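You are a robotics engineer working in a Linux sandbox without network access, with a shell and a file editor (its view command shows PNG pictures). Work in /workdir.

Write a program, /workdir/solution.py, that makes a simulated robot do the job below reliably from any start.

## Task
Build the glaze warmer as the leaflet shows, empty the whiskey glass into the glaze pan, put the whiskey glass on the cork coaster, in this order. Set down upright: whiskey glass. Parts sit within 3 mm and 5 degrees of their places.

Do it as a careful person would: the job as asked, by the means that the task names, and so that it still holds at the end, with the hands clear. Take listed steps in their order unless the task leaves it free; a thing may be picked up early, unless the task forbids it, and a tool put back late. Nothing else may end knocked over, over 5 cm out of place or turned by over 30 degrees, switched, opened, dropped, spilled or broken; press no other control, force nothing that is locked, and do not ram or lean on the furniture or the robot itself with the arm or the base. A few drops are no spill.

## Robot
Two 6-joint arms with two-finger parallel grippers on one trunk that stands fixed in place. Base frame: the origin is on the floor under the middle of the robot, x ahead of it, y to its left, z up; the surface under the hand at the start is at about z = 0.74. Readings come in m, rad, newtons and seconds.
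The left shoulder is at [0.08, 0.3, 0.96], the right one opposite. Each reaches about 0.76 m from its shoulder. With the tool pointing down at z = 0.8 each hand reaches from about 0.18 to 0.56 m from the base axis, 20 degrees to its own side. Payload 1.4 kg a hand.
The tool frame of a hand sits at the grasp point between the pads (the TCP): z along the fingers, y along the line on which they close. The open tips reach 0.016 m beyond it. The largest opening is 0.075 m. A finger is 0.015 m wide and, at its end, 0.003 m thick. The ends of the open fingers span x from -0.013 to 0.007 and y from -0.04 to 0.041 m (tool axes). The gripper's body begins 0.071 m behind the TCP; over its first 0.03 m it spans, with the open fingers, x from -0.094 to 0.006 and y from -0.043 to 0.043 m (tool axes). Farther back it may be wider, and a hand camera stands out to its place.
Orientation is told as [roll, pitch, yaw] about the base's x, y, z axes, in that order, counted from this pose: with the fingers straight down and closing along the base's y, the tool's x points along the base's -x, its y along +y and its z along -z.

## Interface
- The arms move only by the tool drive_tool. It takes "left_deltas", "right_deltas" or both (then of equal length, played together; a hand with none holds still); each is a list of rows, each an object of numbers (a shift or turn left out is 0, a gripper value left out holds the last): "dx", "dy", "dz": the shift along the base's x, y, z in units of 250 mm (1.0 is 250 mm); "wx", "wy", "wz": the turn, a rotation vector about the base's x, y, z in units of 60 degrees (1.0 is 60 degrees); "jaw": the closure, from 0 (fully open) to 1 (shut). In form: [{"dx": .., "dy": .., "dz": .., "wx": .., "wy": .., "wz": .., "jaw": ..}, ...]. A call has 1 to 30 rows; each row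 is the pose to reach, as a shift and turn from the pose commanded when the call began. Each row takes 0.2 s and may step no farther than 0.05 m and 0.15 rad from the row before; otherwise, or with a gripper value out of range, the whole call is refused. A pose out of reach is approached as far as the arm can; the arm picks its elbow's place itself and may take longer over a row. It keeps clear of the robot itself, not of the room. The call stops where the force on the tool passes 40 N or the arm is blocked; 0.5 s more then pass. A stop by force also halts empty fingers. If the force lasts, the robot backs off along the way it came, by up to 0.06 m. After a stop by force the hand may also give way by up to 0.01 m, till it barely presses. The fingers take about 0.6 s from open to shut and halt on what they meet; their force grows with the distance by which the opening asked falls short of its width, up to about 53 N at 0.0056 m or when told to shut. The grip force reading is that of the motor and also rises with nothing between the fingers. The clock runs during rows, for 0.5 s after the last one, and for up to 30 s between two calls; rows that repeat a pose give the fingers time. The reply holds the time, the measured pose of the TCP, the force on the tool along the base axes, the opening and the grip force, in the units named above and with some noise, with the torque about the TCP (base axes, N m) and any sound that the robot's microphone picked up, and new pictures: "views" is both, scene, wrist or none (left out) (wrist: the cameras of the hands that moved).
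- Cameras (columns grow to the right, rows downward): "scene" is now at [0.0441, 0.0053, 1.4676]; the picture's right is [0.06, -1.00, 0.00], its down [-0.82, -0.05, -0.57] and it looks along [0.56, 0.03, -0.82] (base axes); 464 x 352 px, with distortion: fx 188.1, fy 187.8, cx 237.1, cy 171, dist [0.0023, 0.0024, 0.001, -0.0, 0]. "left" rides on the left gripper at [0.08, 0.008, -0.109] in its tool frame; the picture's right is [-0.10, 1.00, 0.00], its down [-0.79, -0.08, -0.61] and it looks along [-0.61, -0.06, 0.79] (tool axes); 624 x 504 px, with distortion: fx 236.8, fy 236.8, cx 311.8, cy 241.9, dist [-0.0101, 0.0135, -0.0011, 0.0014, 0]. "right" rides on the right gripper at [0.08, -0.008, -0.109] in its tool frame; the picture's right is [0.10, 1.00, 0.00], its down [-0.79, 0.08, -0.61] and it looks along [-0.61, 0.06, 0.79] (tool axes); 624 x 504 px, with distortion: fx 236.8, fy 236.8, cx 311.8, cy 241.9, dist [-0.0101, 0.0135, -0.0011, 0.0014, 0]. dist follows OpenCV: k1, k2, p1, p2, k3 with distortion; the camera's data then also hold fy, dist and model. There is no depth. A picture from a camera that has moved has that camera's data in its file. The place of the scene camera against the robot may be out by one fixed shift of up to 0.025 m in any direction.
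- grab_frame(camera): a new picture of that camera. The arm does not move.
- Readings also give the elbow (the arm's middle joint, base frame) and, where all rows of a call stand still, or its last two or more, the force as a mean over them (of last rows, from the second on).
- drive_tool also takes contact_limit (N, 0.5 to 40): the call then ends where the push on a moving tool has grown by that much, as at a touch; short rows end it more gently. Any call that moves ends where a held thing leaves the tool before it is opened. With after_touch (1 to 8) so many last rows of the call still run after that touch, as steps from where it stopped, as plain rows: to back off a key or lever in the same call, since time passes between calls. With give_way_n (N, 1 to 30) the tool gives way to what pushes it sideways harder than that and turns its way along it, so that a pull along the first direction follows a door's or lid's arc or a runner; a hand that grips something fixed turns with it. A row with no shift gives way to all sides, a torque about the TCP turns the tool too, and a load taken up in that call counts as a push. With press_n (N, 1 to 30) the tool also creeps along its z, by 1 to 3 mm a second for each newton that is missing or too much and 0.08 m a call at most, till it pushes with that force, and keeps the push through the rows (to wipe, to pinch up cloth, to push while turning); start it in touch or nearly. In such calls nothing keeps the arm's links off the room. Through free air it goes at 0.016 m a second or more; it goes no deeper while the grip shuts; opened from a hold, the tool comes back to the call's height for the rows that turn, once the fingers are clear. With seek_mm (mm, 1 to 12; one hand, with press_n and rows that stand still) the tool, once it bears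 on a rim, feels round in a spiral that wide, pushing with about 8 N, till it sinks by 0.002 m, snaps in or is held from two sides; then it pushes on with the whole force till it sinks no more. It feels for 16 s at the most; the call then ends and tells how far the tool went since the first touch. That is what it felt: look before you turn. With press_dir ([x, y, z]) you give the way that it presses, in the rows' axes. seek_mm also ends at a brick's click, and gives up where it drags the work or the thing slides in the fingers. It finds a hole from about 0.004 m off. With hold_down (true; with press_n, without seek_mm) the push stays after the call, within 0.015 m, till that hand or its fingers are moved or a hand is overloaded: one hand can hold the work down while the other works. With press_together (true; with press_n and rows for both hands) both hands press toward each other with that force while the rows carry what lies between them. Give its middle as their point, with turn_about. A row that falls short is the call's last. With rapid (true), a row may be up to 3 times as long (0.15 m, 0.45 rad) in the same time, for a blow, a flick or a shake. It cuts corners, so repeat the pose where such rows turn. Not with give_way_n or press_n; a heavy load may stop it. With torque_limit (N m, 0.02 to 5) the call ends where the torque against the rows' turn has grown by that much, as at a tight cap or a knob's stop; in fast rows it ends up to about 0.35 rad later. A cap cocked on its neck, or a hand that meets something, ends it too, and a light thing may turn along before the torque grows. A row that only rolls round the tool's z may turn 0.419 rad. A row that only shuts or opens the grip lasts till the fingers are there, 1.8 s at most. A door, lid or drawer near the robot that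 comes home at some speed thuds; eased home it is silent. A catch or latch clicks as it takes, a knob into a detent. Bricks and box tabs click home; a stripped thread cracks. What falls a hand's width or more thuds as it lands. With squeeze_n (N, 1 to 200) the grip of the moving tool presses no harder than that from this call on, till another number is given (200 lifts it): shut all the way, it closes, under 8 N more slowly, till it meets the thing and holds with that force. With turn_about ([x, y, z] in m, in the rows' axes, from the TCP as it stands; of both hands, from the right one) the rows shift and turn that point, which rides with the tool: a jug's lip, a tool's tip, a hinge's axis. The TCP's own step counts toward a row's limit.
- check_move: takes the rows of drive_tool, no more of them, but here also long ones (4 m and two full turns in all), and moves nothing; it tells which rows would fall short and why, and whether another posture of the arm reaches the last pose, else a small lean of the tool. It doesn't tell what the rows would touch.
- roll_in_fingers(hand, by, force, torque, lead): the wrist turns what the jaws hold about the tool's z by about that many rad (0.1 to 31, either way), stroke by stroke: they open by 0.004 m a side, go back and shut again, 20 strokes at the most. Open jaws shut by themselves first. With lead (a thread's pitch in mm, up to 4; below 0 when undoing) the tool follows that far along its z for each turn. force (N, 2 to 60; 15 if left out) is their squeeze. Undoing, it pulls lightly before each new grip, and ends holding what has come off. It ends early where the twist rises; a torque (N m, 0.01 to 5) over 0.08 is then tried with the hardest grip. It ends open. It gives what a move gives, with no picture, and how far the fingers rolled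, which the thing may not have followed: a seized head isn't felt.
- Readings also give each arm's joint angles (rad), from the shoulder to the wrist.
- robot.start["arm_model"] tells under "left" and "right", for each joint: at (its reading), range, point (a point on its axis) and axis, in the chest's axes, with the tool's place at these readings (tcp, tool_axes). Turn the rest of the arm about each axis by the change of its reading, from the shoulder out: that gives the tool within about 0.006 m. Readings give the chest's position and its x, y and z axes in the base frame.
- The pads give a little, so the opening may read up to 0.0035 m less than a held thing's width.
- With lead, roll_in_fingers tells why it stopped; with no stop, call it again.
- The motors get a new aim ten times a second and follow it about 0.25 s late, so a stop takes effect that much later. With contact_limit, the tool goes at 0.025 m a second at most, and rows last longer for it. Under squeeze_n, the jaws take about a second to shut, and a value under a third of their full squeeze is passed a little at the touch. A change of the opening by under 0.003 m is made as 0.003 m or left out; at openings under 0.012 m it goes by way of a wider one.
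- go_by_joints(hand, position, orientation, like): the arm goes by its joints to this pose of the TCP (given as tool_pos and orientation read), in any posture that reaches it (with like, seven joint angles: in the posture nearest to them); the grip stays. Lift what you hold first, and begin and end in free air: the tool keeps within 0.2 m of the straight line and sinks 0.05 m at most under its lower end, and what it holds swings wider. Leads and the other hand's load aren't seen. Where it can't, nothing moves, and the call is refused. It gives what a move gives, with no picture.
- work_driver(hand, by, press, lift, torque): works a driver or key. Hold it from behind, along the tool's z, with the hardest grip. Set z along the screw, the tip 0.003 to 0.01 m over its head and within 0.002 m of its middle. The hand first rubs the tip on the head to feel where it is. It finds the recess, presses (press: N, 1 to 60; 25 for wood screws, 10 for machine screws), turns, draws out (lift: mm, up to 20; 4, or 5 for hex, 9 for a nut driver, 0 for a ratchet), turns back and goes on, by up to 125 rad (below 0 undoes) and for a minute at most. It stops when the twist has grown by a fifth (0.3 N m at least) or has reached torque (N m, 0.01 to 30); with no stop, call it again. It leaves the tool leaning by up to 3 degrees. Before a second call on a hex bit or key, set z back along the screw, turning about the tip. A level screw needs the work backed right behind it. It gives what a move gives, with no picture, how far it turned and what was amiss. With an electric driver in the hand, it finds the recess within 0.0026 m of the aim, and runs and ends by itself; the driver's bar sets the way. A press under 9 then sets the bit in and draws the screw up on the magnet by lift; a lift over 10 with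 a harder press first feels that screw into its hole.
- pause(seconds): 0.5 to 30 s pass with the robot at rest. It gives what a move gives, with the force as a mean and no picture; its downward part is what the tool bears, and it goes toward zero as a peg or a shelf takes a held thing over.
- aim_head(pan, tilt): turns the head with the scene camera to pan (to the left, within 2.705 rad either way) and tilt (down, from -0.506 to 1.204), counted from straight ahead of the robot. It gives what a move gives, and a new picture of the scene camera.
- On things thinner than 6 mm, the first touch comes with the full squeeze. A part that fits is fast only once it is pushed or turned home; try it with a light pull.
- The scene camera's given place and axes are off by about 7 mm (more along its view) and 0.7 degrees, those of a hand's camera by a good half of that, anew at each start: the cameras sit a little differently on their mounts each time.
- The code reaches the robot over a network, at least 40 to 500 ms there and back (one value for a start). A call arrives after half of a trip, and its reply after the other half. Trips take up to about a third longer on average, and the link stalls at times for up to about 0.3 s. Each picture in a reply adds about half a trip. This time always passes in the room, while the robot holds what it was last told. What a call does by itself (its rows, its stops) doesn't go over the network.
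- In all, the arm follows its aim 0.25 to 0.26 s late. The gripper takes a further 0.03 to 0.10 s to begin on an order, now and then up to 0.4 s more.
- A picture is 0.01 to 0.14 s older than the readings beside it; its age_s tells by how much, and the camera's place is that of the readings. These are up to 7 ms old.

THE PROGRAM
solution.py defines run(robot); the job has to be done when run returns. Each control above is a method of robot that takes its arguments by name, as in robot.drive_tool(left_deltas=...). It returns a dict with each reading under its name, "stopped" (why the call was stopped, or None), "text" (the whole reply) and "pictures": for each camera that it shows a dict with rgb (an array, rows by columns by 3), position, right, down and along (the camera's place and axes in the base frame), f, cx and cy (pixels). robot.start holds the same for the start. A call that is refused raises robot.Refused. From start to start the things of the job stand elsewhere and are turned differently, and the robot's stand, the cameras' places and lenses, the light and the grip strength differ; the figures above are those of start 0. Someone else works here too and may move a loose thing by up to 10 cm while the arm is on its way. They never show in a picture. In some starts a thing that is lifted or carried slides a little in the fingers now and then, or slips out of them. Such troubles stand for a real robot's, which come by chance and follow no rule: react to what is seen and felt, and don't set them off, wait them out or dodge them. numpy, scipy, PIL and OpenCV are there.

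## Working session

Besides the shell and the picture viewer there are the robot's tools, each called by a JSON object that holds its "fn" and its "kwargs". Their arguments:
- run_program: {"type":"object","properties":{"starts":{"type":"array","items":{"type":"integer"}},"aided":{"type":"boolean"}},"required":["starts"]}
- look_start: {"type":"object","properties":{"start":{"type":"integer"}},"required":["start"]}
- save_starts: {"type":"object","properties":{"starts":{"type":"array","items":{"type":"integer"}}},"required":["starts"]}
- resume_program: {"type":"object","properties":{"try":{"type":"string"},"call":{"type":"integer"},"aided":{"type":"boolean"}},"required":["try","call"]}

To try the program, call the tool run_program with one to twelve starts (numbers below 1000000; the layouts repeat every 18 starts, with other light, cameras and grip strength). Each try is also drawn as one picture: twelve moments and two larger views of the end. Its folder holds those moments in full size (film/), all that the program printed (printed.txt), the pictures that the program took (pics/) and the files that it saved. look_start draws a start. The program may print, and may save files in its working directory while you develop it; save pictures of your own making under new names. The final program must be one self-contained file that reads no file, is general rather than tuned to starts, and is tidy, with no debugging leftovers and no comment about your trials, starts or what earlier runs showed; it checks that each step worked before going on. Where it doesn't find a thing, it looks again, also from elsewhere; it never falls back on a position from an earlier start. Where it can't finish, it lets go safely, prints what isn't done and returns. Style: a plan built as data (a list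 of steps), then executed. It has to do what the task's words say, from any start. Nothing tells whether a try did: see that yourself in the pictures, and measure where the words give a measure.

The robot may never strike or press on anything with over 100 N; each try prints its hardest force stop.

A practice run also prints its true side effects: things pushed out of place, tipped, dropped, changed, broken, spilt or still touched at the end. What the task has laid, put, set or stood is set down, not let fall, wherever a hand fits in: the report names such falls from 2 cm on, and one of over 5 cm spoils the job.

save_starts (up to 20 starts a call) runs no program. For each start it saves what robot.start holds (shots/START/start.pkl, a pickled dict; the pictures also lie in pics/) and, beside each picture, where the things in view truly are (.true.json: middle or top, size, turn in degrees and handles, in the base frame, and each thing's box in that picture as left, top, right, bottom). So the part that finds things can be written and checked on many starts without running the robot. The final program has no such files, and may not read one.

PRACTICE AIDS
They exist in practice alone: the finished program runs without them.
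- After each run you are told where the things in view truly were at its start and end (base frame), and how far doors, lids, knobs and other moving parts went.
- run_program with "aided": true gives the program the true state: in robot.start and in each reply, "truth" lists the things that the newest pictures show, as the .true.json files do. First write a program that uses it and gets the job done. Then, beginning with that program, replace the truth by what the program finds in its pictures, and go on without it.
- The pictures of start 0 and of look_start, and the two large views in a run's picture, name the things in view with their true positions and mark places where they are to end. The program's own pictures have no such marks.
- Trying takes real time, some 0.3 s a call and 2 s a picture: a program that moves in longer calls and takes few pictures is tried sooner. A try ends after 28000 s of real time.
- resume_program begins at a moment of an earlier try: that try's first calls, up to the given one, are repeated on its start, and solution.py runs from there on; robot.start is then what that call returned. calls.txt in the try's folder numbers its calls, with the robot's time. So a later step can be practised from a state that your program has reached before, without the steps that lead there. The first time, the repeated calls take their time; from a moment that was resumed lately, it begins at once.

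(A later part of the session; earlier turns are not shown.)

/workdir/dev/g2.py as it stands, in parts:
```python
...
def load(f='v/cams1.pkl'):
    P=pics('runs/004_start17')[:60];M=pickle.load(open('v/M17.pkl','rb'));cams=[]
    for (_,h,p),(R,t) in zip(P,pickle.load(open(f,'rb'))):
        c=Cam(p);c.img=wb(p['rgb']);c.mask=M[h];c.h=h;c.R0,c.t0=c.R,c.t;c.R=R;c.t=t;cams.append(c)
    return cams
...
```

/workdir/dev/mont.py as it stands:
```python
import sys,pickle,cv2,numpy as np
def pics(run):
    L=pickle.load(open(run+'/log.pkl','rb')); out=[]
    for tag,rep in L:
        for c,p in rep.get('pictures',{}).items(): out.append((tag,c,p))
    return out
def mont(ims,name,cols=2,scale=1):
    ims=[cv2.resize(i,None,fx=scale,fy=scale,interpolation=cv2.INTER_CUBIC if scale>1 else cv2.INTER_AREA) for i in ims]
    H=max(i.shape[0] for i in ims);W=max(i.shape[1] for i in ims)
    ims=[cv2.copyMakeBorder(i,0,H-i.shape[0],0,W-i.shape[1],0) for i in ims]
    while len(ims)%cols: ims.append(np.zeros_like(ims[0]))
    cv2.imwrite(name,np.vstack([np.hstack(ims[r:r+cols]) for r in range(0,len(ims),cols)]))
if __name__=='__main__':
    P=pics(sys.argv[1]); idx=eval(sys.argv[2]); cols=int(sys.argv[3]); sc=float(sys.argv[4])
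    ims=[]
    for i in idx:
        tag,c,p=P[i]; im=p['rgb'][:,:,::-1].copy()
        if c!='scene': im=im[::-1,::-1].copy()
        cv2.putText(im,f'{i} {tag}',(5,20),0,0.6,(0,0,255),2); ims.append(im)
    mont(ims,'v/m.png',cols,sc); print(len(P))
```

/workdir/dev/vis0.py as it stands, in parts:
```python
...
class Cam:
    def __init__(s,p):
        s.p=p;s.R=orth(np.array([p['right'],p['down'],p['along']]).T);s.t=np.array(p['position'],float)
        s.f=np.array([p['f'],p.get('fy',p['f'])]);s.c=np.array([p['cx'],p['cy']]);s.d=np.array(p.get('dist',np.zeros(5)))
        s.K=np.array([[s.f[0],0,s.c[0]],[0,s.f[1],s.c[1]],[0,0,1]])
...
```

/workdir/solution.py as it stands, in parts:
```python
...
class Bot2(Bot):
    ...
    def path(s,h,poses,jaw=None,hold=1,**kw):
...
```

View /workdir/v/m.png

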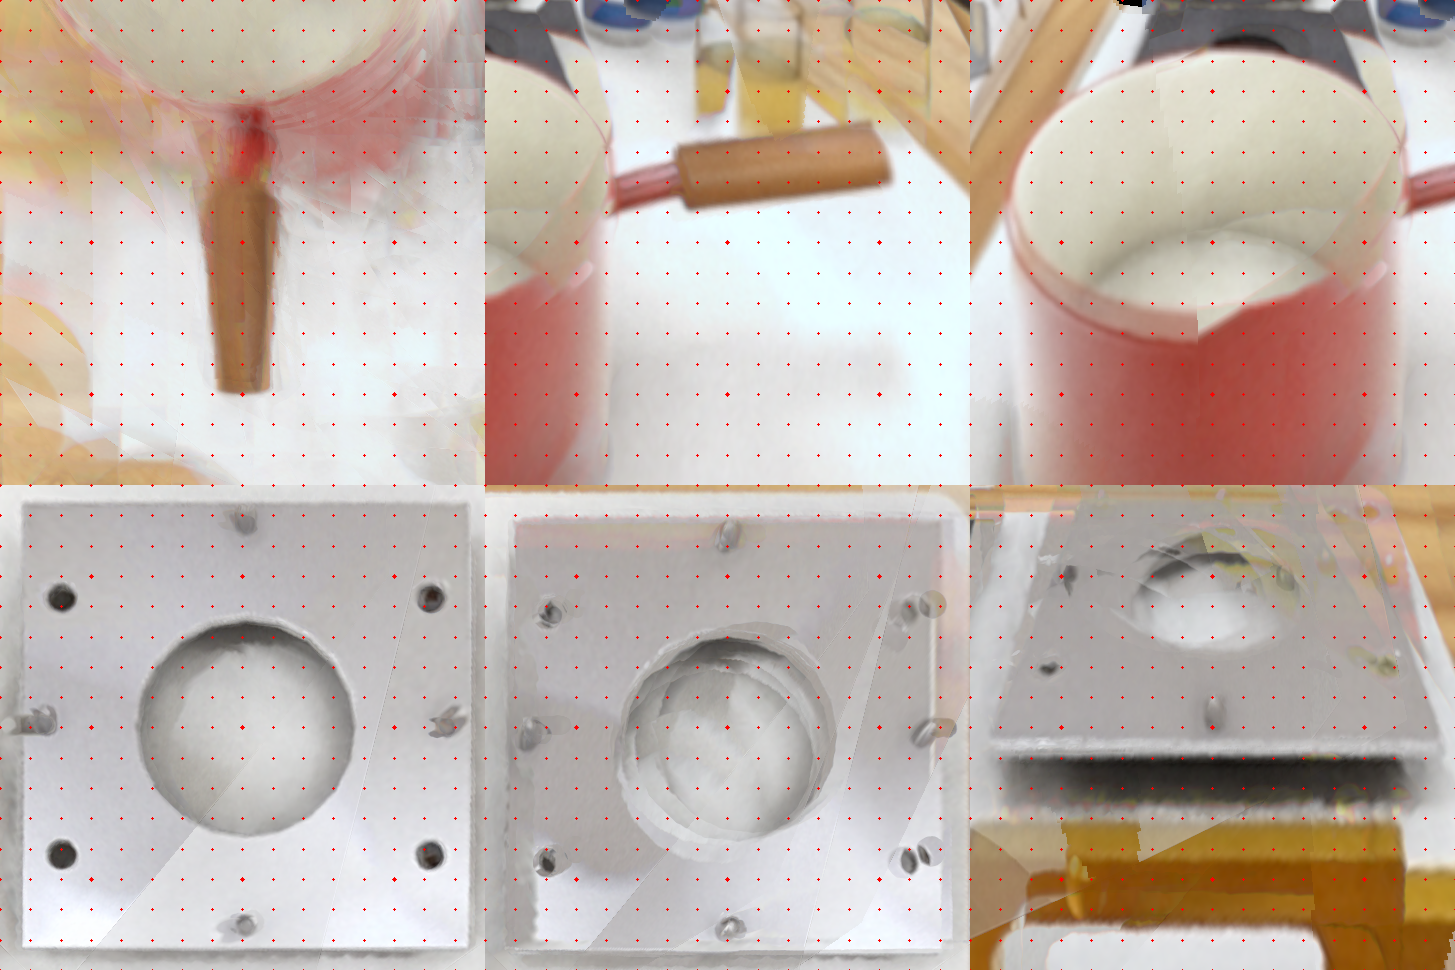

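```bash
cd /workdir
mkdir -p src; cat > src/10_geometry.py <<'EOF'
"""Builds the glaze warmer, empties the whiskey glass into its pan and sets the glass on the coaster.

Every part has a small 3D model whose edges are fitted to the pictures. The board and the parts on
it calibrate each arm as it works; a part in the hand is measured against the warmer and steered
into its place. Lengths are in metres, poses are 4 x 4 matrices in the base frame.
"""
import itertools

import cv2
import numpy as np
from scipy.spatial.transform import Rotation

# ------------------------------------------------------------------------------------------ poses

X_AXIS, Y_AXIS, UP = np.eye(3)
DEG = np.pi / 180
FINGERS_DOWN = np.diag([-1.0, 1.0, -1.0])


def norm(v):
    return np.linalg.norm(v, axis=-1)


def unit(v):
    v = np.asarray(v, float)
    return v / (norm(v)[..., None] + 1e-12)


def turn(vector):
    return cv2.Rodrigues(np.asarray(vector, float))[0]


def turn_vector(R):
    return Rotation.from_matrix(R).as_rotvec()


def wrap(angle):
    return (angle + np.pi) % (2 * np.pi) - np.pi


def pose(position=(0, 0, 0), R=None):
    T = np.eye(4)
    T[:3, 3] = position
    if R is not None:
        T[:3, :3] = R
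    return T


def upright(position, yaw=0.0):
    return pose(position, turn(UP * yaw))


def inverse(T):
    return pose(-T[:3, :3].T @ T[:3, 3], T[:3, :3].T)


def carry(T, points):
    return np.asarray(points) @ T[:3, :3].T + T[:3, 3]


def shifted(T, by):
    return pose(T[:3, 3] + by, T[:3, :3])


def nudged(T, twist):
    """T shifted by twist[:3] and turned about its own origin by twist[3:], in base axes."""
    return pose(T[:3, 3] + twist[:3], turn(twist[3:]) @ T[:3, :3])


def twist_between(A, B):
    """The twist that nudges A onto B."""
    return np.r_[B[:3, 3] - A[:3, 3], turn_vector(B[:3, :3] @ A[:3, :3].T)]


def yaw_of(T):
    return np.arctan2(T[1, 0] - T[0, 1], T[0, 0] + T[1, 1])


def tilt_of(T):
    return np.arccos(np.clip(T[2, 2], -1, 1))


def tool_axes(heading, lean):
    """Fingers closing level, leaning from straight down towards the given heading."""
    return turn(UP * heading) @ turn(-Y_AXIS * lean) @ FINGERS_DOWN


def spread(shift, angle, axes=None):
    """Covariance of a twist from standard deviations along and about the given axes."""
    root = np.diag(np.r_[np.ones(3) * shift, np.ones(3) * angle] + 1e-6)
    if axes is not None:
        root = np.kron(np.eye(2), axes) @ root
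    return root @ root.T


EOF
cat > src/20_shapes.py <<'EOF'
# ----------------------------------------------------------------------------------------- shapes

TABLE_Z, BOARD_Z = 0.740, 0.752
BASE_HEIGHT, RECESS_DEPTH = 0.017, 0.010
PEG_ALONG, PEG_ACROSS, PEG_LENGTH = 0.042, 0.060, 0.009
FRAME_HEIGHT, PLATE_THICKNESS = 0.062, 0.004
PAN_RADIUS, PAN_HEIGHT = 0.061, 0.078
GLASS_RADIUS, GLASS_HEIGHT, COASTER_HEIGHT = 0.027, 0.080, 0.006
HANDLE = np.array([[0.084, 0, 0.0690], [0.152, 0, 0.0765]])

# How red, green and blue change on crossing an edge inwards; ANY takes every change of colour.
DARK = -np.ones(3) / 3
YELLOW = np.array([0.5, 0.5, -1.0])
BLUE = np.array([-1.0, 0.0, 1.0])
RED = np.array([1.0, -0.7, -0.3])
ANY = np.zeros(3)

# Columns of a table of edge samples. A sample shows where both of its faces look at the camera.
AT, ALONG, INWARD, FACE, OTHER_FACE, COLOUR = (slice(i, i + 3) for i in range(0, 18, 3))
WEIGHT = 18


def edge_table(at, along, inward, face, other_face, colour, weight):
    columns = [np.broadcast_to(c, at.shape) for c in (at, along, inward, face, other_face, colour)]
    return np.hstack(columns + [np.full((len(at), 1), float(weight))])


def carry_edges(T, edges):
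    moved = edges.copy()
    moved[:, :15] = (edges[:, :15].reshape(-1, 3) @ T[:3, :3].T).reshape(-1, 15)
    moved[:, AT] += T[:3, 3]
    return moved


def line(a, b, count, margin=0.06):
    a, b = np.array(a, float), np.array(b, float)
    return a + np.linspace(margin, 1 - margin, count)[:, None] * (b - a), unit(b - a)


def circle(centre, radius, count):
    """Points, tangents and outward normals of a level circle."""
    angle = (np.arange(count) + 0.5) * 2 * np.pi / count
    out = np.c_[np.cos(angle), np.sin(angle), np.zeros(count)]
    return centre + radius * out, np.cross(UP, out), out


class Shape:
    """Edges that a camera can see on a part, and the solids that it fills."""

    def __init__(self):
        self.edges = np.zeros((0, 19))
        self.barrels = []
        self.solids = []

    def mark(self, at, along, inward, face, colour, weight=1.0, other_face=None):
        other_face = face if other_face is None else other_face
        self.edges = np.vstack([self.edges, edge_table(at, along, inward, face, other_face, colour, weight)])

    def corner(self, at, along, a, b, colour, from_a=1.0, from_b=1.0, crease=0.0):
        """The edge between faces a and b: an outline seen from either one, a crease from both."""
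        if from_a:
            self.mark(at, along, -b, a, colour, from_a, -b)
        if from_b:
            self.mark(at, along, -a, b, colour, from_b, -a)
        if crease:
            self.mark(at, along, -b, a, ANY, crease, b)

    def slab(self, half, bottom, top, colour, pitch, crease=0.0, foot=1.0, posts=0.0):
        """The edges of a box round the z axis."""
        for out in (X_AXIS, Y_AXIS, -X_AXIS, -Y_AXIS):
            side = np.cross(UP, out)
            middle, reach = out * (np.abs(out[:2]) @ half), side * (np.abs(side[:2]) @ half)
            count = max(4, int(2 * norm(reach) / pitch))
            at, along = line(middle - reach, middle + reach, count, 0.06 if count > 4 else 0.25)
            self.corner(at + UP * top, along, UP, out, colour, crease=crease)
            self.corner(at + UP * bottom, along, out, -UP, colour, foot, foot)
            if posts:
                at, along = line(middle + reach + UP * bottom, middle + reach + UP * top, int((top - bottom) / pitch))
                self.corner(at, along, out, side, colour, posts, posts, crease)

    def disc(self, centre, radius, count, colour, weight=1.0):
        at, along, out = circle(np.array(centre, float), radius, count)
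        self.mark(at, along, -out, UP, colour, weight)

    def hoop(self, z, radius, count, inward, colour, weight=1.0):
        at, along, out = circle(UP * z, radius, count)
        self.mark(at, along, inward, out, colour, weight)

    def barrel(self, a, b, radius, count, colour, weight=1.0):
        self.barrels.append((np.array(a, float), np.array(b, float), radius, count, colour, weight))

    def box(self, low, high):
        low, high = np.array(low, float), np.array(high, float)
        self.solids.append((False, (low + high) / 2, (high - low) / 2))

    def drum(self, radius, bottom, top, at=(0, 0)):
        self.solids.append((True, np.r_[at, (bottom + top) / 2], np.array([radius, radius, (top - bottom) / 2])))

    def edges_from(self, eye):
        """All edge samples, with the outlines that the round parts show to an eye."""
        tables = [self.edges]
        for a, b, radius, count, colour, weight in self.barrels:
            at, along = line(a, b, count, 0.1)
            across = eye - a - along * ((eye - a) @ along)
            if norm(across) > 1.2 * radius:
                near, side = radius / norm(across), np.cross(along, unit(across))
                for sign in (1, -1):
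                    out = unit(across) * near + sign * side * np.sqrt(1 - near ** 2)
                    view = unit(eye - at)
                    tables.append(edge_table(at + radius * out, along, -out, view, view, colour, weight))
        return np.vstack(tables)

    def distance(self, points):
        """Signed distance of points from the solids."""
        nearest = np.full(len(points), np.inf)
        for round_, centre, half in self.solids:
            d = np.abs(points - centre)
            d = np.c_[norm(d[:, :2]) - half[0], d[:, 2] - half[2]] if round_ else d - half
            nearest = np.minimum(nearest, norm(np.maximum(d, 0)) + np.minimum(d.max(1), 0))
        return nearest

    def hides(self, points, eye, grow):
        """Which points lie behind or in the solids, grown by a margin, as seen from an eye."""
        hidden = np.zeros(len(points), bool)
        ray = eye - points + 1e-9
        for round_, centre, half in self.solids:
            start, half = points - centre, half + grow
            a, b = (-half - start) / ray, (half - start) / ray
            enter, leave = np.minimum(a, b).max(1), np.maximum(a, b).min(1)
            if round_:
                square = (ray[:, :2] ** 2).sum(1)
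                middle = -(start[:, :2] * ray[:, :2]).sum(1) / square
                chord = np.sqrt(np.maximum(middle ** 2 - ((start[:, :2] ** 2).sum(1) - half[0] ** 2) / square, 0))
                enter, leave = np.maximum(enter, middle - chord), np.minimum(leave, middle + chord)
            hidden |= (enter < leave) & (leave > 0) & (enter < 1)
        return hidden


def peg_holes():
    return [np.array([a * PEG_ALONG, b * PEG_ACROSS, 0]) for a in (-1, 1) for b in (-1, 1)]


def board_shape():
    s = Shape()
    s.slab((0.170, 0.280), -0.012, 0, -YELLOW, 0.012, foot=0.3)
    s.box((-0.170, -0.280, -0.012), (0.170, 0.280, 0))
    return s


def rack_shape():
    s = Shape()
    s.slab((0.065, 0.040), 0, 0.014, YELLOW, 0.008, foot=0.0)
    s.box((-0.065, -0.040, 0), (0.065, 0.040, 0.014))
    return s


def base_shape():
    s = Shape()
    s.slab((0.0724, 0.0724), 0, BASE_HEIGHT, DARK, 0.006, crease=0.4, foot=0.2)
    for hole in peg_holes():
        s.disc(hole + UP * BASE_HEIGHT, 0.0042, 10, DARK)
    at, along, out = circle(UP * BASE_HEIGHT, 0.0285, 36)
    s.mark(at, along, -out, UP, DARK, 1.0, -out)
    s.box((-0.073, -0.073, 0), (0.073, 0.073, BASE_HEIGHT))
    return s


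def can_shape():
    s = Shape()
    s.hoop(0.0150, 0.0282, 40, UP, BLUE)
    s.hoop(0.0345, 0.0282, 40, -UP, BLUE)
    s.barrel(UP * 0.015, UP * 0.0345, 0.028, 6, BLUE)
    at, along, out = circle(UP * 0.0402, 0.0269, 40)
    s.mark(at, along, -out, UP, ANY, 0.7, -out)
    s.drum(0.028, 0, 0.040)
    return s


def frame_shape():
    """Long axis along x, origin under the middle of the lower bar."""
    s = Shape()
    s.slab((0.054, 0.004), 0, FRAME_HEIGHT, YELLOW, 0.005, crease=0.4, foot=0.7, posts=1.0)
    for face in (Y_AXIS, -Y_AXIS):
        for wall, a, b, count in ((UP, (-0.028, 0, 0.015), (0.028, 0, 0.015), 10),
                                  (-UP, (-0.028, 0, 0.047), (0.028, 0, 0.047), 10),
                                  (X_AXIS, (-0.036, 0, 0.023), (-0.036, 0, 0.039), 4),
                                  (-X_AXIS, (0.036, 0, 0.023), (0.036, 0, 0.039), 4)):
            at, along = line(a, b, count)
            s.corner(at + face * 0.004, along, face, wall, YELLOW, crease=0.4)
    for x in (-PEG_ALONG, PEG_ALONG):
        s.disc((x, 0, FRAME_HEIGHT + 0.0075), 0.0038, 10, ANY, 0.5)
        s.barrel((x, 0, -0.007), (x, 0, -0.001), 0.0038, 3, YELLOW, 0.5)
        s.drum(0.004, -PEG_LENGTH, FRAME_HEIGHT + PEG_LENGTH, (x, 0))
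        s.box((x * 45 / 42 - 0.009, -0.004, 0), (x * 45 / 42 + 0.009, 0.004, FRAME_HEIGHT))
    s.box((-0.054, -0.004, 0), (0.054, 0.004, 0.015))
    s.box((-0.054, -0.004, 0.047), (0.054, 0.004, FRAME_HEIGHT))
    return s


def plate_shape():
    s = Shape()
    s.slab((0.073, 0.073), 0, PLATE_THICKNESS, ANY, 0.006, crease=0.5)
    s.disc(UP * PLATE_THICKNESS, 0.035, 40, ANY)
    for hole in peg_holes():
        s.disc(hole + UP * PLATE_THICKNESS, 0.0044, 10, ANY)
    s.box((-0.073, -0.073, 0), (0.073, 0.073, PLATE_THICKNESS))
    return s


def pan_shape():
    """Origin under the middle of the bowl, handle along x."""
    s = Shape()
    s.disc(UP * PAN_HEIGHT, 0.0605, 72, -RED)
    s.hoop(0.002, 0.0588, 60, UP, RED)
    s.barrel(UP * 0.008, UP * 0.072, 0.060, 8, RED, 0.3)
    s.barrel(*HANDLE, 0.0105, 12, ANY)
    s.drum(PAN_RADIUS, 0, PAN_HEIGHT)
    s.box((0.061, -0.0105, 0.058), (0.152, 0.0105, 0.087))
    return s


def glass_shape():
    s = Shape()
    s.disc(UP * GLASS_HEIGHT, 0.0269, 40, DARK)
    s.disc(UP * GLASS_HEIGHT, 0.0246, 40, -DARK)
    s.barrel(UP * 0.008, UP * 0.060, 0.0265, 10, ANY, 0.5)
    s.drum(GLASS_RADIUS, 0, GLASS_HEIGHT)
    return s


def coaster_shape():
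    s = Shape()
    at, along, out = circle(UP * 0.0053, 0.042, 56)
    s.mark(at, along, -out, UP, ANY)
    s.drum(0.042, 0, COASTER_HEIGHT)
    return s


# Outline of each open finger of the right hand in tool axes: up the inner side, round the tip and
# down the outer side. The left hand is its mirror image.
FINGER_OUTLINES = 1e-3 * np.array([
    [[-48.0, -39.8, -32.7], [-9.9, -37.7, 12.0], [4.0, -38.3, 18.0], [5.7, -40.6, 16.4],
     [6.0, -45.3, -11.6], [4.9, -62.0, -48.5], [4.5, -62.3, -68.1]],
    [[-55.6, 39.6, -41.6], [-8.9, 37.0, 12.9], [4.1, 37.6, 17.5], [5.8, 39.8, 16.3],
     [5.9, 44.6, -11.2], [6.3, 62.0, -53.4], [6.8, 61.5, -60.6]]])
WIDEST = 0.075


def finger_outlines(side, opening):
    outlines = FINGER_OUTLINES * [1, -side, 1]
    return outlines + np.sign(outlines) * Y_AXIS * (opening - WIDEST) / 2


def fingers_shape(side, opening):
    s = Shape()
    for outline in finger_outlines(side, opening):
        inside = outline[[0, 1, 4, 5]].mean(0)
        for a, b, count in zip(outline, outline[1:], (14, 4, 2, 8, 14, 6)):
            at, along = line(a, b, count, 0.3 if count == 2 else 0.12)
            s.mark(at, along, unit(inside - (a + b) / 2), np.array([0.6, 0, -0.8]), DARK)
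    return s


class Thing:
    def __init__(self, name, shape, where=None):
        self.name, self.shape, self.pose = name, shape, where

    @property
    def position(self):
        return self.pose[:3, 3]

    def distance(self, points):
        return self.shape.distance(carry(inverse(self.pose), points))


EOF
cat > src/30_vision.py <<'EOF'
# ----------------------------------------------------------------------------------------- vision

def white_balanced(rgb):
    """The picture with its palest bright parts made grey and given a set brightness."""
    pixels = rgb[::4, ::4].reshape(-1, 3).astype(np.float32)
    pixels = pixels[pixels.mean(1) >= np.percentile(pixels.mean(1), 70)]
    warmth = (pixels[:, 0] - pixels[:, 2]) / (pixels.sum(1) + 1)
    white = np.median(pixels[warmth <= np.percentile(warmth, 30)], axis=0)
    return rgb.astype(np.float32) * (220 / np.maximum(white, 60))


class Shot:
    """A picture with its lens and the best known pose of its camera."""

    def __init__(self, picture):
        self.image = white_balanced(np.asarray(picture["rgb"]))
        u, _, vt = np.linalg.svd(np.array([picture["right"], picture["down"], picture["along"]]).T)
        self.stated = pose(picture["position"], u @ vt)
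        self.pose = self.stated
        self.focal = np.array([picture["f"], picture.get("fy", picture["f"])])
        self.centre = np.array([picture["cx"], picture["cy"]])
        self.lens = np.array(picture.get("dist", np.zeros(5)), float)
        self.size = np.array(self.image.shape[1::-1])
        self.covered = np.zeros(self.image.shape[:2], np.uint8)

    @property
    def eye(self):
        return self.pose[:3, 3]

    def project(self, points):
        v = (points - self.eye) @ self.pose[:3, :3]
        depth = np.maximum(v[..., 2], 1e-3)
        x, y = np.clip(v[..., 0] / depth, -3, 3), np.clip(v[..., 1] / depth, -3, 3)
        k1, k2, p1, p2, k3 = self.lens
        r = np.minimum(x * x + y * y, 4)
        gain = 1 + r * (k1 + r * (k2 + r * k3))
        flat = np.stack([x * gain + 2 * p1 * x * y + p2 * (r + 2 * x * x),
                         y * gain + 2 * p2 * x * y + p1 * (r + 2 * y * y)], -1)
        return flat * self.focal + self.centre

    def shows(self, pixels):
        inside = ((pixels > 3) & (pixels < self.size - 4)).all(-1)
        index = np.clip(np.rint(pixels), 0, self.size - 1).astype(int)
        return inside & (self.covered[index[..., 1], index[..., 0]] == 0)

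    def cover_gripper(self, tool, side, opening):
        """Leaves out the pixels that the hand's own fingers and body take up."""
        body = np.array([[0.005, y, -0.060] for y in (-0.05, 0.05)])
        for outline in (*finger_outlines(side, opening), body):
            pixels = self.project(carry(tool, outline))
            down = pixels[[0, -1]] * [1, 0] + [0, self.size[1]]
            cv2.fillPoly(self.covered, [np.rint(np.vstack([pixels, down[::-1]])).astype(np.int32)], 1)
        self.covered = cv2.dilate(self.covered, np.ones((7, 7), np.uint8))

    def normals(self, edges, at):
        """Pixels of the edge samples at these points and the unit normals that point inwards."""
        pixels = self.project(at)
        along = unit(self.project(at + 1e-4 * edges[..., ALONG]) - pixels)
        normal = along[..., ::-1] * [-1, 1]
        inward = self.project(at + 1e-4 * edges[..., INWARD]) - pixels
        return pixels, normal * np.where((normal * inward).sum(-1) < 0, -1, 1)[..., None]

    def visible_edges(self, things, scenery=()):
        """The edge samples of the things that face the camera and that nothing hides."""
        tables = []
        for thing in things:
            eye = carry(inverse(thing.pose), self.eye)
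            edges = thing.shape.edges_from(eye)
            view = unit(eye - edges[:, AT])
            edges = edges[((view * edges[:, FACE]).sum(1) > 0.03) & ((view * edges[:, OTHER_FACE]).sum(1) > 0)]
            edges = carry_edges(thing.pose, edges[~thing.shape.hides(edges[:, AT], eye, -0.0025)])
            edges = edges[self.shows(self.project(edges[:, AT]))]
            for other in scenery:
                if other is not thing and other.pose is not None and len(edges):
                    back = inverse(other.pose)
                    points = carry(back, edges[:, AT])
                    touching = other.shape.distance(points) < 0.003
                    margin = np.where(touching, -0.0015, 0.002)[:, None]
                    edges = edges[~other.shape.hides(points, carry(back, self.eye), margin)]
            tables.append(edges)
        return np.vstack(tables)

    def colours(self, pixels):
        pixels = pixels.astype(np.float32)
        return cv2.remap(self.image, pixels[..., 0], pixels[..., 1], cv2.INTER_LINEAR,
                         borderMode=cv2.BORDER_REPLICATE)

    def contrast_across(self, edges, pixels, normals, reach):
        """Offsets along each normal, in half pixels, and the wanted contrast at each of them."""
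        offsets = np.arange(-reach - 1, reach + 1.1, 0.5)
        middle = pixels[:, None] + normals[:, None] * offsets[:, None]
        along = (normals[:, ::-1] * [-1, 1])[:, None]
        profile = sum(self.colours(middle + k * along) for k in (-1, 0, 1)) / 3
        strength = contrast(profile[:, 4:] - profile[:, :-4], edges[:, None, COLOUR])
        return offsets[2:-2], strength * self.shows(middle[:, 2:-2])

    def nearest_edges(self, edges, pixels, normals, reach):
        """Offset of the best matching edge along each normal, and how clear that edge is (0 to 1)."""
        offsets, strength = self.contrast_across(edges, pixels, normals, reach)
        middle = strength[:, 1:-1]
        peaks = (middle >= strength[:, :-2]) & (middle > strength[:, 2:]) & (middle > 4)
        merit = peaks * np.sqrt(np.abs(middle)) * np.exp(-(offsets[1:-1] / reach) ** 2)
        best, rows = merit.argmax(1) + 1, np.arange(len(edges))
        a, b, c = (strength[rows, best + k] for k in (-1, 0, 1))
        offset = offsets[best] + np.clip(0.25 * (a - c) / np.minimum(a - 2 * b + c, -1e-6), -0.25, 0.25)
        return offset, peaks.any(1) * np.clip(b / 12, 0, 1)

    def pixel_rates(self, at, normals, pivot):
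        """How far each sample moves along its normal per unit of a twist about the pivot."""
        pixels = self.project(at)
        rates = np.stack([((self.project(at + 1e-5 * axis) - pixels) * normals).sum(1) / 1e-5
                          for axis in np.eye(3)], 1)
        return np.c_[rates, np.cross(at - pivot, rates)]


def contrast(change, colour):
    return np.where(colour.any(-1), (change * colour).sum(-1), norm(change) / 1.7)


class Fit:
    """A twist found in a picture, its covariance, and the weight of edges in view and matched."""

    def __init__(self, twist, covariance, in_view=0.0, matched=0.0):
        self.twist, self.covariance, self.in_view, self.matched = twist, covariance, in_view, matched

    @property
    def share(self):
        return self.matched / max(self.in_view, 1e-9)

    def holds(self, share=0.5, matched=15):
        return self.share >= share and self.matched >= matched


def fit_edges(shot, things, scenery, prior, move_camera=False):
    """Moves the camera, or else the one given thing, until the edges lie on those in the picture."""
    mover = shot if move_camera else things[0]
    origin, sign = mover.pose, -1 if move_camera else 1
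    stiffness = np.linalg.inv(prior)

    def sample(twist):
        mover.pose = nudged(origin, twist)
        edges = shot.visible_edges(things, scenery)
        pixels, normals = shot.normals(edges, edges[:, AT])
        return edges, pixels, normals, sign * shot.pixel_rates(edges[:, AT], normals, mover.pose[:3, 3])

    def refine(twist):
        result = Fit(twist, prior)
        for reach in (4, 3, 2, 2):
            edges, pixels, normals, rates = sample(twist)
            if len(edges) < 6:
                return result
            offset, clarity = shot.nearest_edges(edges, pixels, normals, reach)
            step = np.zeros(6)
            for _ in range(4):
                weight = edges[:, WEIGHT] * clarity / (1 + ((offset - rates @ step) * 3 / reach) ** 2) ** 2
                information = rates.T @ (rates * weight[:, None]) + stiffness
                step = np.linalg.solve(information, rates.T @ (weight * offset) - stiffness @ twist)
            twist = twist + step
            close = np.exp(-((offset - rates @ step) / 1.1) ** 4) * clarity
            result = Fit(twist, np.linalg.inv(information), edges[:, WEIGHT].sum(), close @ edges[:, WEIGHT])
        return result

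    fits = [refine(twist) for twist in likely_twists(shot, *sample(np.zeros(6)), prior)]
    best = max(fits, key=lambda f: 1.3 * f.matched - 0.3 * f.in_view - 0.5 * f.twist @ stiffness @ f.twist)
    mover.pose = nudged(origin, best.twist)
    return best


def likely_twists(shot, edges, pixels, normals, rates, prior):
    """Starting points for a fit: draws from the prior, narrowed round by round to the best ones."""
    if len(edges) < 6:
        return [np.zeros(6)]
    root = np.linalg.cholesky(prior)
    rates = (rates @ root).astype(np.float32)
    wander = float(np.sqrt(np.mean((rates ** 2).sum(1))))
    offsets, strength = shot.contrast_across(edges, pixels, normals, int(np.clip(4 * wander, 6, 90)))
    merit = (np.sqrt(np.clip(strength / 40, 0, 1)) * edges[:, WEIGHT, None]).astype(np.float32)
    rng = np.random.default_rng(0)
    draws, width = rng.normal(0, 1.3, (2500, 6)), 0.35
    while True:
        blurred = cv2.GaussianBlur(merit, (0, 1), max(1.0, 2 * width * wander))
        index = np.clip(2 * (draws @ rates.T - offsets[0]) + 0.5, 0, len(offsets) - 1).astype(int)
        score = blurred[np.arange(len(edges)), index].sum(1) - 0.15 * (draws ** 2).sum(1)
        draws = draws[np.argsort(-score)]
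        if width * wander < 0.5:
            break
        draws = np.repeat(draws[:100], 15, axis=0) + rng.normal(0, 0.8 * width, (1500, 6))
        width *= 0.65
    picks = []
    for draw in draws[:400]:
        if len(picks) < 3 and all(np.sqrt(np.mean((rates @ (draw - p)) ** 2)) > 1.2 for p in picks):
            picks.append(draw)
    return [root @ draw for draw in picks] + [np.zeros(6)]


def edge_votes(shot, thing, places, yaws, blur=1.0):
    """For each place and yaw of an upright thing: the contrast on its edges, and their weight."""
    votes, weights = np.zeros(len(places)), np.zeros(len(places))
    tiles = np.c_[np.floor(places[:, :2] / 0.06), yaws]
    _, group = np.unique(tiles, axis=0, return_inverse=True)
    for members in (np.flatnonzero(group.ravel() == g) for g in range(group.max() + 1)):
        middle = places[members].mean(0)
        probe = Thing(thing.name, thing.shape, upright(middle, yaws[members[0]]))
        edges = shot.visible_edges([probe])
        edges = edges[::1 + len(edges) // 70]
        if len(edges):
            normals = shot.normals(edges, edges[:, AT])[1]
            pixels = shot.project(edges[:, AT] + (places[members] - middle)[:, None])
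            change = shot.colours(pixels + blur * normals) - shot.colours(pixels - blur * normals)
            weight = edges[:, WEIGHT] * shot.shows(pixels)
            votes[members] = (np.clip(contrast(change, edges[:, COLOUR]) / 25, 0, 1) * weight).sum(1)
            weights[members] = weight.sum(1)
    return votes, weights


def likely_places(shots, thing, places, yaws=(0.0,), blur=1.0, count=4):
    """The best few upright poses of a thing among the given places and yaws, over all shots."""
    every_yaw, places = np.repeat(yaws, len(places)), np.tile(places, (len(yaws), 1))
    votes, weights = np.sum([edge_votes(shot, thing, places, every_yaw, blur) for shot in shots], axis=0)
    score = votes / (weights + 0.3 * weights.max() + 1e-9)
    found = []
    for _ in range(count):
        best = score.argmax()
        found.append(upright(places[best], every_yaw[best]))
        score[norm(places - places[best]) < 0.02] = -1
    return found


def grid(centre, half_x, half_y, pitch):
    x, y = np.meshgrid(np.arange(-half_x, half_x + 1e-9, pitch), np.arange(-half_y, half_y + 1e-9, pitch))
    return centre + np.c_[x.ravel(), y.ravel(), np.zeros(x.size)]


EOF
cat > build.sh <<'EOF'
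#!/bin/bash
cd /workdir; cat src/*.py $1 > solution.py; python3 -m py_compile solution.py
EOF
chmod +x build.sh
cat > dev/t.py <<'EOF'
import sys,glob,pickle,json,time,types
sys.path.insert(0,'/workdir/dev')
from mont import *
for f in sorted(glob.glob('/workdir/src/*.py')): exec(compile(open(f).read(),f,'exec'))
np.set_printoptions(precision=4,suppress=True,linewidth=170)
def truth(s):
    T={}
    for o in json.load(open(f'/workdir/shots/{s%18}/pics/000_scene.true.json'))['things']:
        n=o['name'];c=np.array(o['centre']);y=o['yaw']*DEG;foot=np.r_[c[:2],o['foot_top_z'][0]]
        if n=='glaze pan': T['pan']=upright(np.r_[c[:2]-.0455*np.array([np.cos(y),np.sin(y)]),.752],y)
        elif n=='side frame': T['frame2' if 'frame1' in T else 'frame1']=upright(np.r_[c[:2],.766],np.pi/2)
        elif n=='white prep board': T['board']=upright(np.r_[c[:2],.752]);T['rack']=upright(np.r_[c[:2]+[-.11,-.18],.752],np.pi/2)
        elif n!='glaze warmer leaflet': T[n.split()[-1]]=upright(foot)
    return T
def things(s):
    return {n:Thing(n,globals()[n.strip('12')+'_shape'](),T) for n,T in truth(s).items()}
def overlay(shot,ths,scenery=(),sc=1.5,flip=True):
    im=np.clip(shot.image,0,255).astype(np.uint8)[:,:,::-1].copy();im[shot.covered>0]//=2
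    im=cv2.resize(im,None,fx=sc,fy=sc,interpolation=cv2.INTER_CUBIC);e=shot.visible_edges(ths,scenery)
    if len(e):
        px,nr=shot.normals(e,e[:,AT]);off,cl=shot.nearest_edges(e,px,nr,2)
        for p,o,c in zip((px+.5)*sc-.5,off,cl): cv2.circle(im,tuple((p*16).astype(int)),18,(0,255,0) if c>.4 and abs(o)<1 else (255,0,255),-1,cv2.LINE_AA,4)
    return im[::-1,::-1].copy() if flip else im
EOF
cat > /tmp/a.py <<'EOF'
exec(open('/workdir/dev/t.py').read())
bad={};ims=[]
for s in range(0,58):
    d=pickle.load(open(f'shots/{s}/start.pkl','rb'));sh=Shot(d['pictures']['scene']);T=things(s);tr=truth(s)
    t0=time.time()
    kit=Shape();kit.edges=np.vstack([carry_edges(inverse(tr['board'])@tr[n],T[n].shape.edges) for n in('board','base')])
    c=likely_places([sh],Thing('kit',kit),grid(np.array([.45,0,.752]),.2,.3,.006),np.arange(-2,3)*3*DEG,1.5,1)[0]
    e0=twist_between(tr['board'],c);t1=time.time()
    f=fit_edges(sh,[T['board'],T['base'],T['plate'],T['rack']],T.values(),spread(.015,.8*DEG),True);t2=time.time()
    out=''
    for n in('can','glass','coaster','pan'):
        p=likely_places([sh],T[n],grid(tr['board'][:3,3],.25,.36,.003),(0.,),1.0,4);e=[norm(x[:2,3]-tr[n][:2,3]) for x in p]
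        out+=f' {n} {int(np.argmin(e))} {min(e)*1000:.0f}'
        if e[0]>.012: bad[n]=bad.get(n,0)+1
    if s<20:print(s,(e0[:2]*1000).round(),np.degrees(e0[5]).round(),(f.twist[:3]*1000).round(),round(f.share,2),out,round(t1-t0,1),round(t2-t1,1),round(time.time()-t2,1))
    if norm(e0[:2])>.03:print('BOARD',s,e0)
print(bad)
EOF
time python3 /tmp/a.py
```

```text
Traceback (most recent call last):
  File "/tmp/a.py", line 9, in <module>
    f=fit_edges(sh,[T['board'],T['base'],T['plate'],T['rack']],T.values(),spread(.015,.8*DEG),True);t2=time.time()
  File "/workdir/src/30_vision.py", line 163, in fit_edges
    fits = [refine(twist) for twist in likely_twists(shot, *sample(np.zeros(6)), prior)]
                                                            ~~~~~~^^^^^^^^^^^^^
  File "/workdir/src/30_vision.py", line 142, in sample
    edges = shot.visible_edges(things, scenery)
  File "/workdir/src/30_vision.py", line 79, in visible_edges
    edges = edges[~other.shape.hides(points, carry(back, self.eye), margin)]
                   ~~~~~~~~~~~~~~~~~^^^^^^^^^^^^^^^^^^^^^^^^^^^^^^^^^^^^^^^
  File "/workdir/src/20_shapes.py", line 133, in hides
    chord = np.sqrt(np.maximum(middle ** 2 - ((start[:, :2] ** 2).sum(1) - half[0] ** 2) / square, 0))
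                                              ~~~~~~~~~~~~~~~~~~~~~~~~~~~^~~~~~~~~~~~~~
ValueError: operands could not be broadcast together with shapes (148,) (3,) 

real	0m0.959s
user	0m0.977s
sys	0m0.063s
```

```bash
cd /workdir; sed -i 's/- half\[0\] \*\* 2) \/ square, 0))/- half[..., 0] ** 2) \/ square, 0))/' src/20_shapes.py; export OMP_NUM_THREADS=1 OPENBLAS_NUM_THREADS=1; time python3 /tmp/a.py
```

```text
0 [6. 3.] 0.0 [ -1.  -4. -12.] 0.93  can 0 147 glass 0 3 coaster 2 261 pan 0 9 0.5 0.1 1.5
1 [14. -9.] 0.0 [-8.  4. -4.] 0.76  can 3 159 glass 0 1 coaster 0 6 pan 0 1 0.5 0.1 1.5
2 [20. -5.] 0.0 [ -7.   2. -11.] 0.85  can 0 141 glass 0 2 coaster 0 3 pan 0 2 0.5 0.1 1.5
3 [4. 5.] 0.0 [  1.  -8. -17.] 0.92  can 2 96 glass 1 13 coaster 0 6 pan 0 4 0.5 0.1 1.5
4 [6. 1.] 0.0 [-11.  -1.  -8.] 0.87  can 0 1 glass 1 5 coaster 2 3 pan 0 2 0.5 0.1 1.5
5 [10. -1.] 0.0 [-7.  5. -9.] 0.96  can 0 2 glass 0 3 coaster 0 5 pan 0 7 0.5 0.1 1.5
6 [12.  5.] 0.0 [ -7.  -4. -10.] 0.95  can 1 120 glass 1 3 coaster 0 3 pan 0 4 0.5 0.1 1.5
7 [28. 19.] -3.0 [ -5.  -9. -24.] 0.82  can 3 146 glass 0 18 coaster 0 4 pan 0 2 0.5 0.1 1.6
BOARD 7 [ 0.028   0.019   0.      0.      0.     -0.0524]
8 [ 18. -11.] 0.0 [-10.   2. -17.] 0.84  can 3 140 glass 0 4 coaster 1 501 pan 0 1 0.5 0.1 1.5
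9 [14. 15.] -3.0 [-10.  -4. -18.] 0.78  can 1 0 glass 0 4 coaster 0 5 pan 0 3 0.5 0.1 1.5
10 [ 8. -3.] -3.0 [ -3.   6. -12.] 0.91  can 2 105 glass 1 17 coaster 0 6 pan 0 1 0.5 0.1 1.5
11 [18. -5.] 0.0 [-10.   7. -11.] 0.87  can 1 126 glass 0 3 coaster 0 1 pan 0 1 0.5 0.1 1.5
12 [-4.  3.] 0.0 [  3.  -5. -10.] 0.91  can 0 4 glass 0 4 coaster 0 2 pan 0 4 0.5 0.1 1.5
13 [24.  1.] 0.0 [ -5.  -1. -25.] 0.88  can 1 150 glass 0 5 coaster 0 6 pan 0 4 0.5 0.1 1.5
14 [16.  9.] 0.0 [  4.  -5. -22.] 0.89  can 1 135 glass 0 2 coaster 0 6 pan 0 5 0.5 0.1 1.6
15 [-10.   9.] 0.0 [  8.  -6. -11.] 0.93  can 0 1 glass 0 2 coaster 0 4 pan 0 4 0.5 0.1 1.6
16 [  4. -13.] 0.0 [  3.   5. -25.] 0.95  can 0 4 glass 0 3 coaster 0 6 pan 1 4 0.5 0.1 1.6
17 [8. 3.] 0.0 [ -1.   4. -11.] 0.96  can 2 104 glass 0 3 coaster 0 4 pan 0 4 0.5 0.1 1.7
18 [ 0. 15.] 0.0 [ -0.  -1. -13.] 0.93  can 2 145 glass 0 5 coaster 2 171 pan 0 8 0.5 0.1 1.6
19 [32. 15.] -3.0 [ -9.  -4. -23.] 0.76  can 0 1 glass 0 3 coaster 0 6 pan 0 1 0.5 0.1 1.6
BOARD 19 [ 0.032   0.015   0.      0.      0.     -0.0524]
BOARD 33 [ 0.032 -0.003  0.     0.     0.     0.   ]
BOARD 38 [0.026 0.019 0.    0.    0.    0.   ]
{'can': 38, 'coaster': 8, 'glass': 15, 'pan': 2}
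real	2m14.670s
user	2m13.889s
sys	0m0.668s
```

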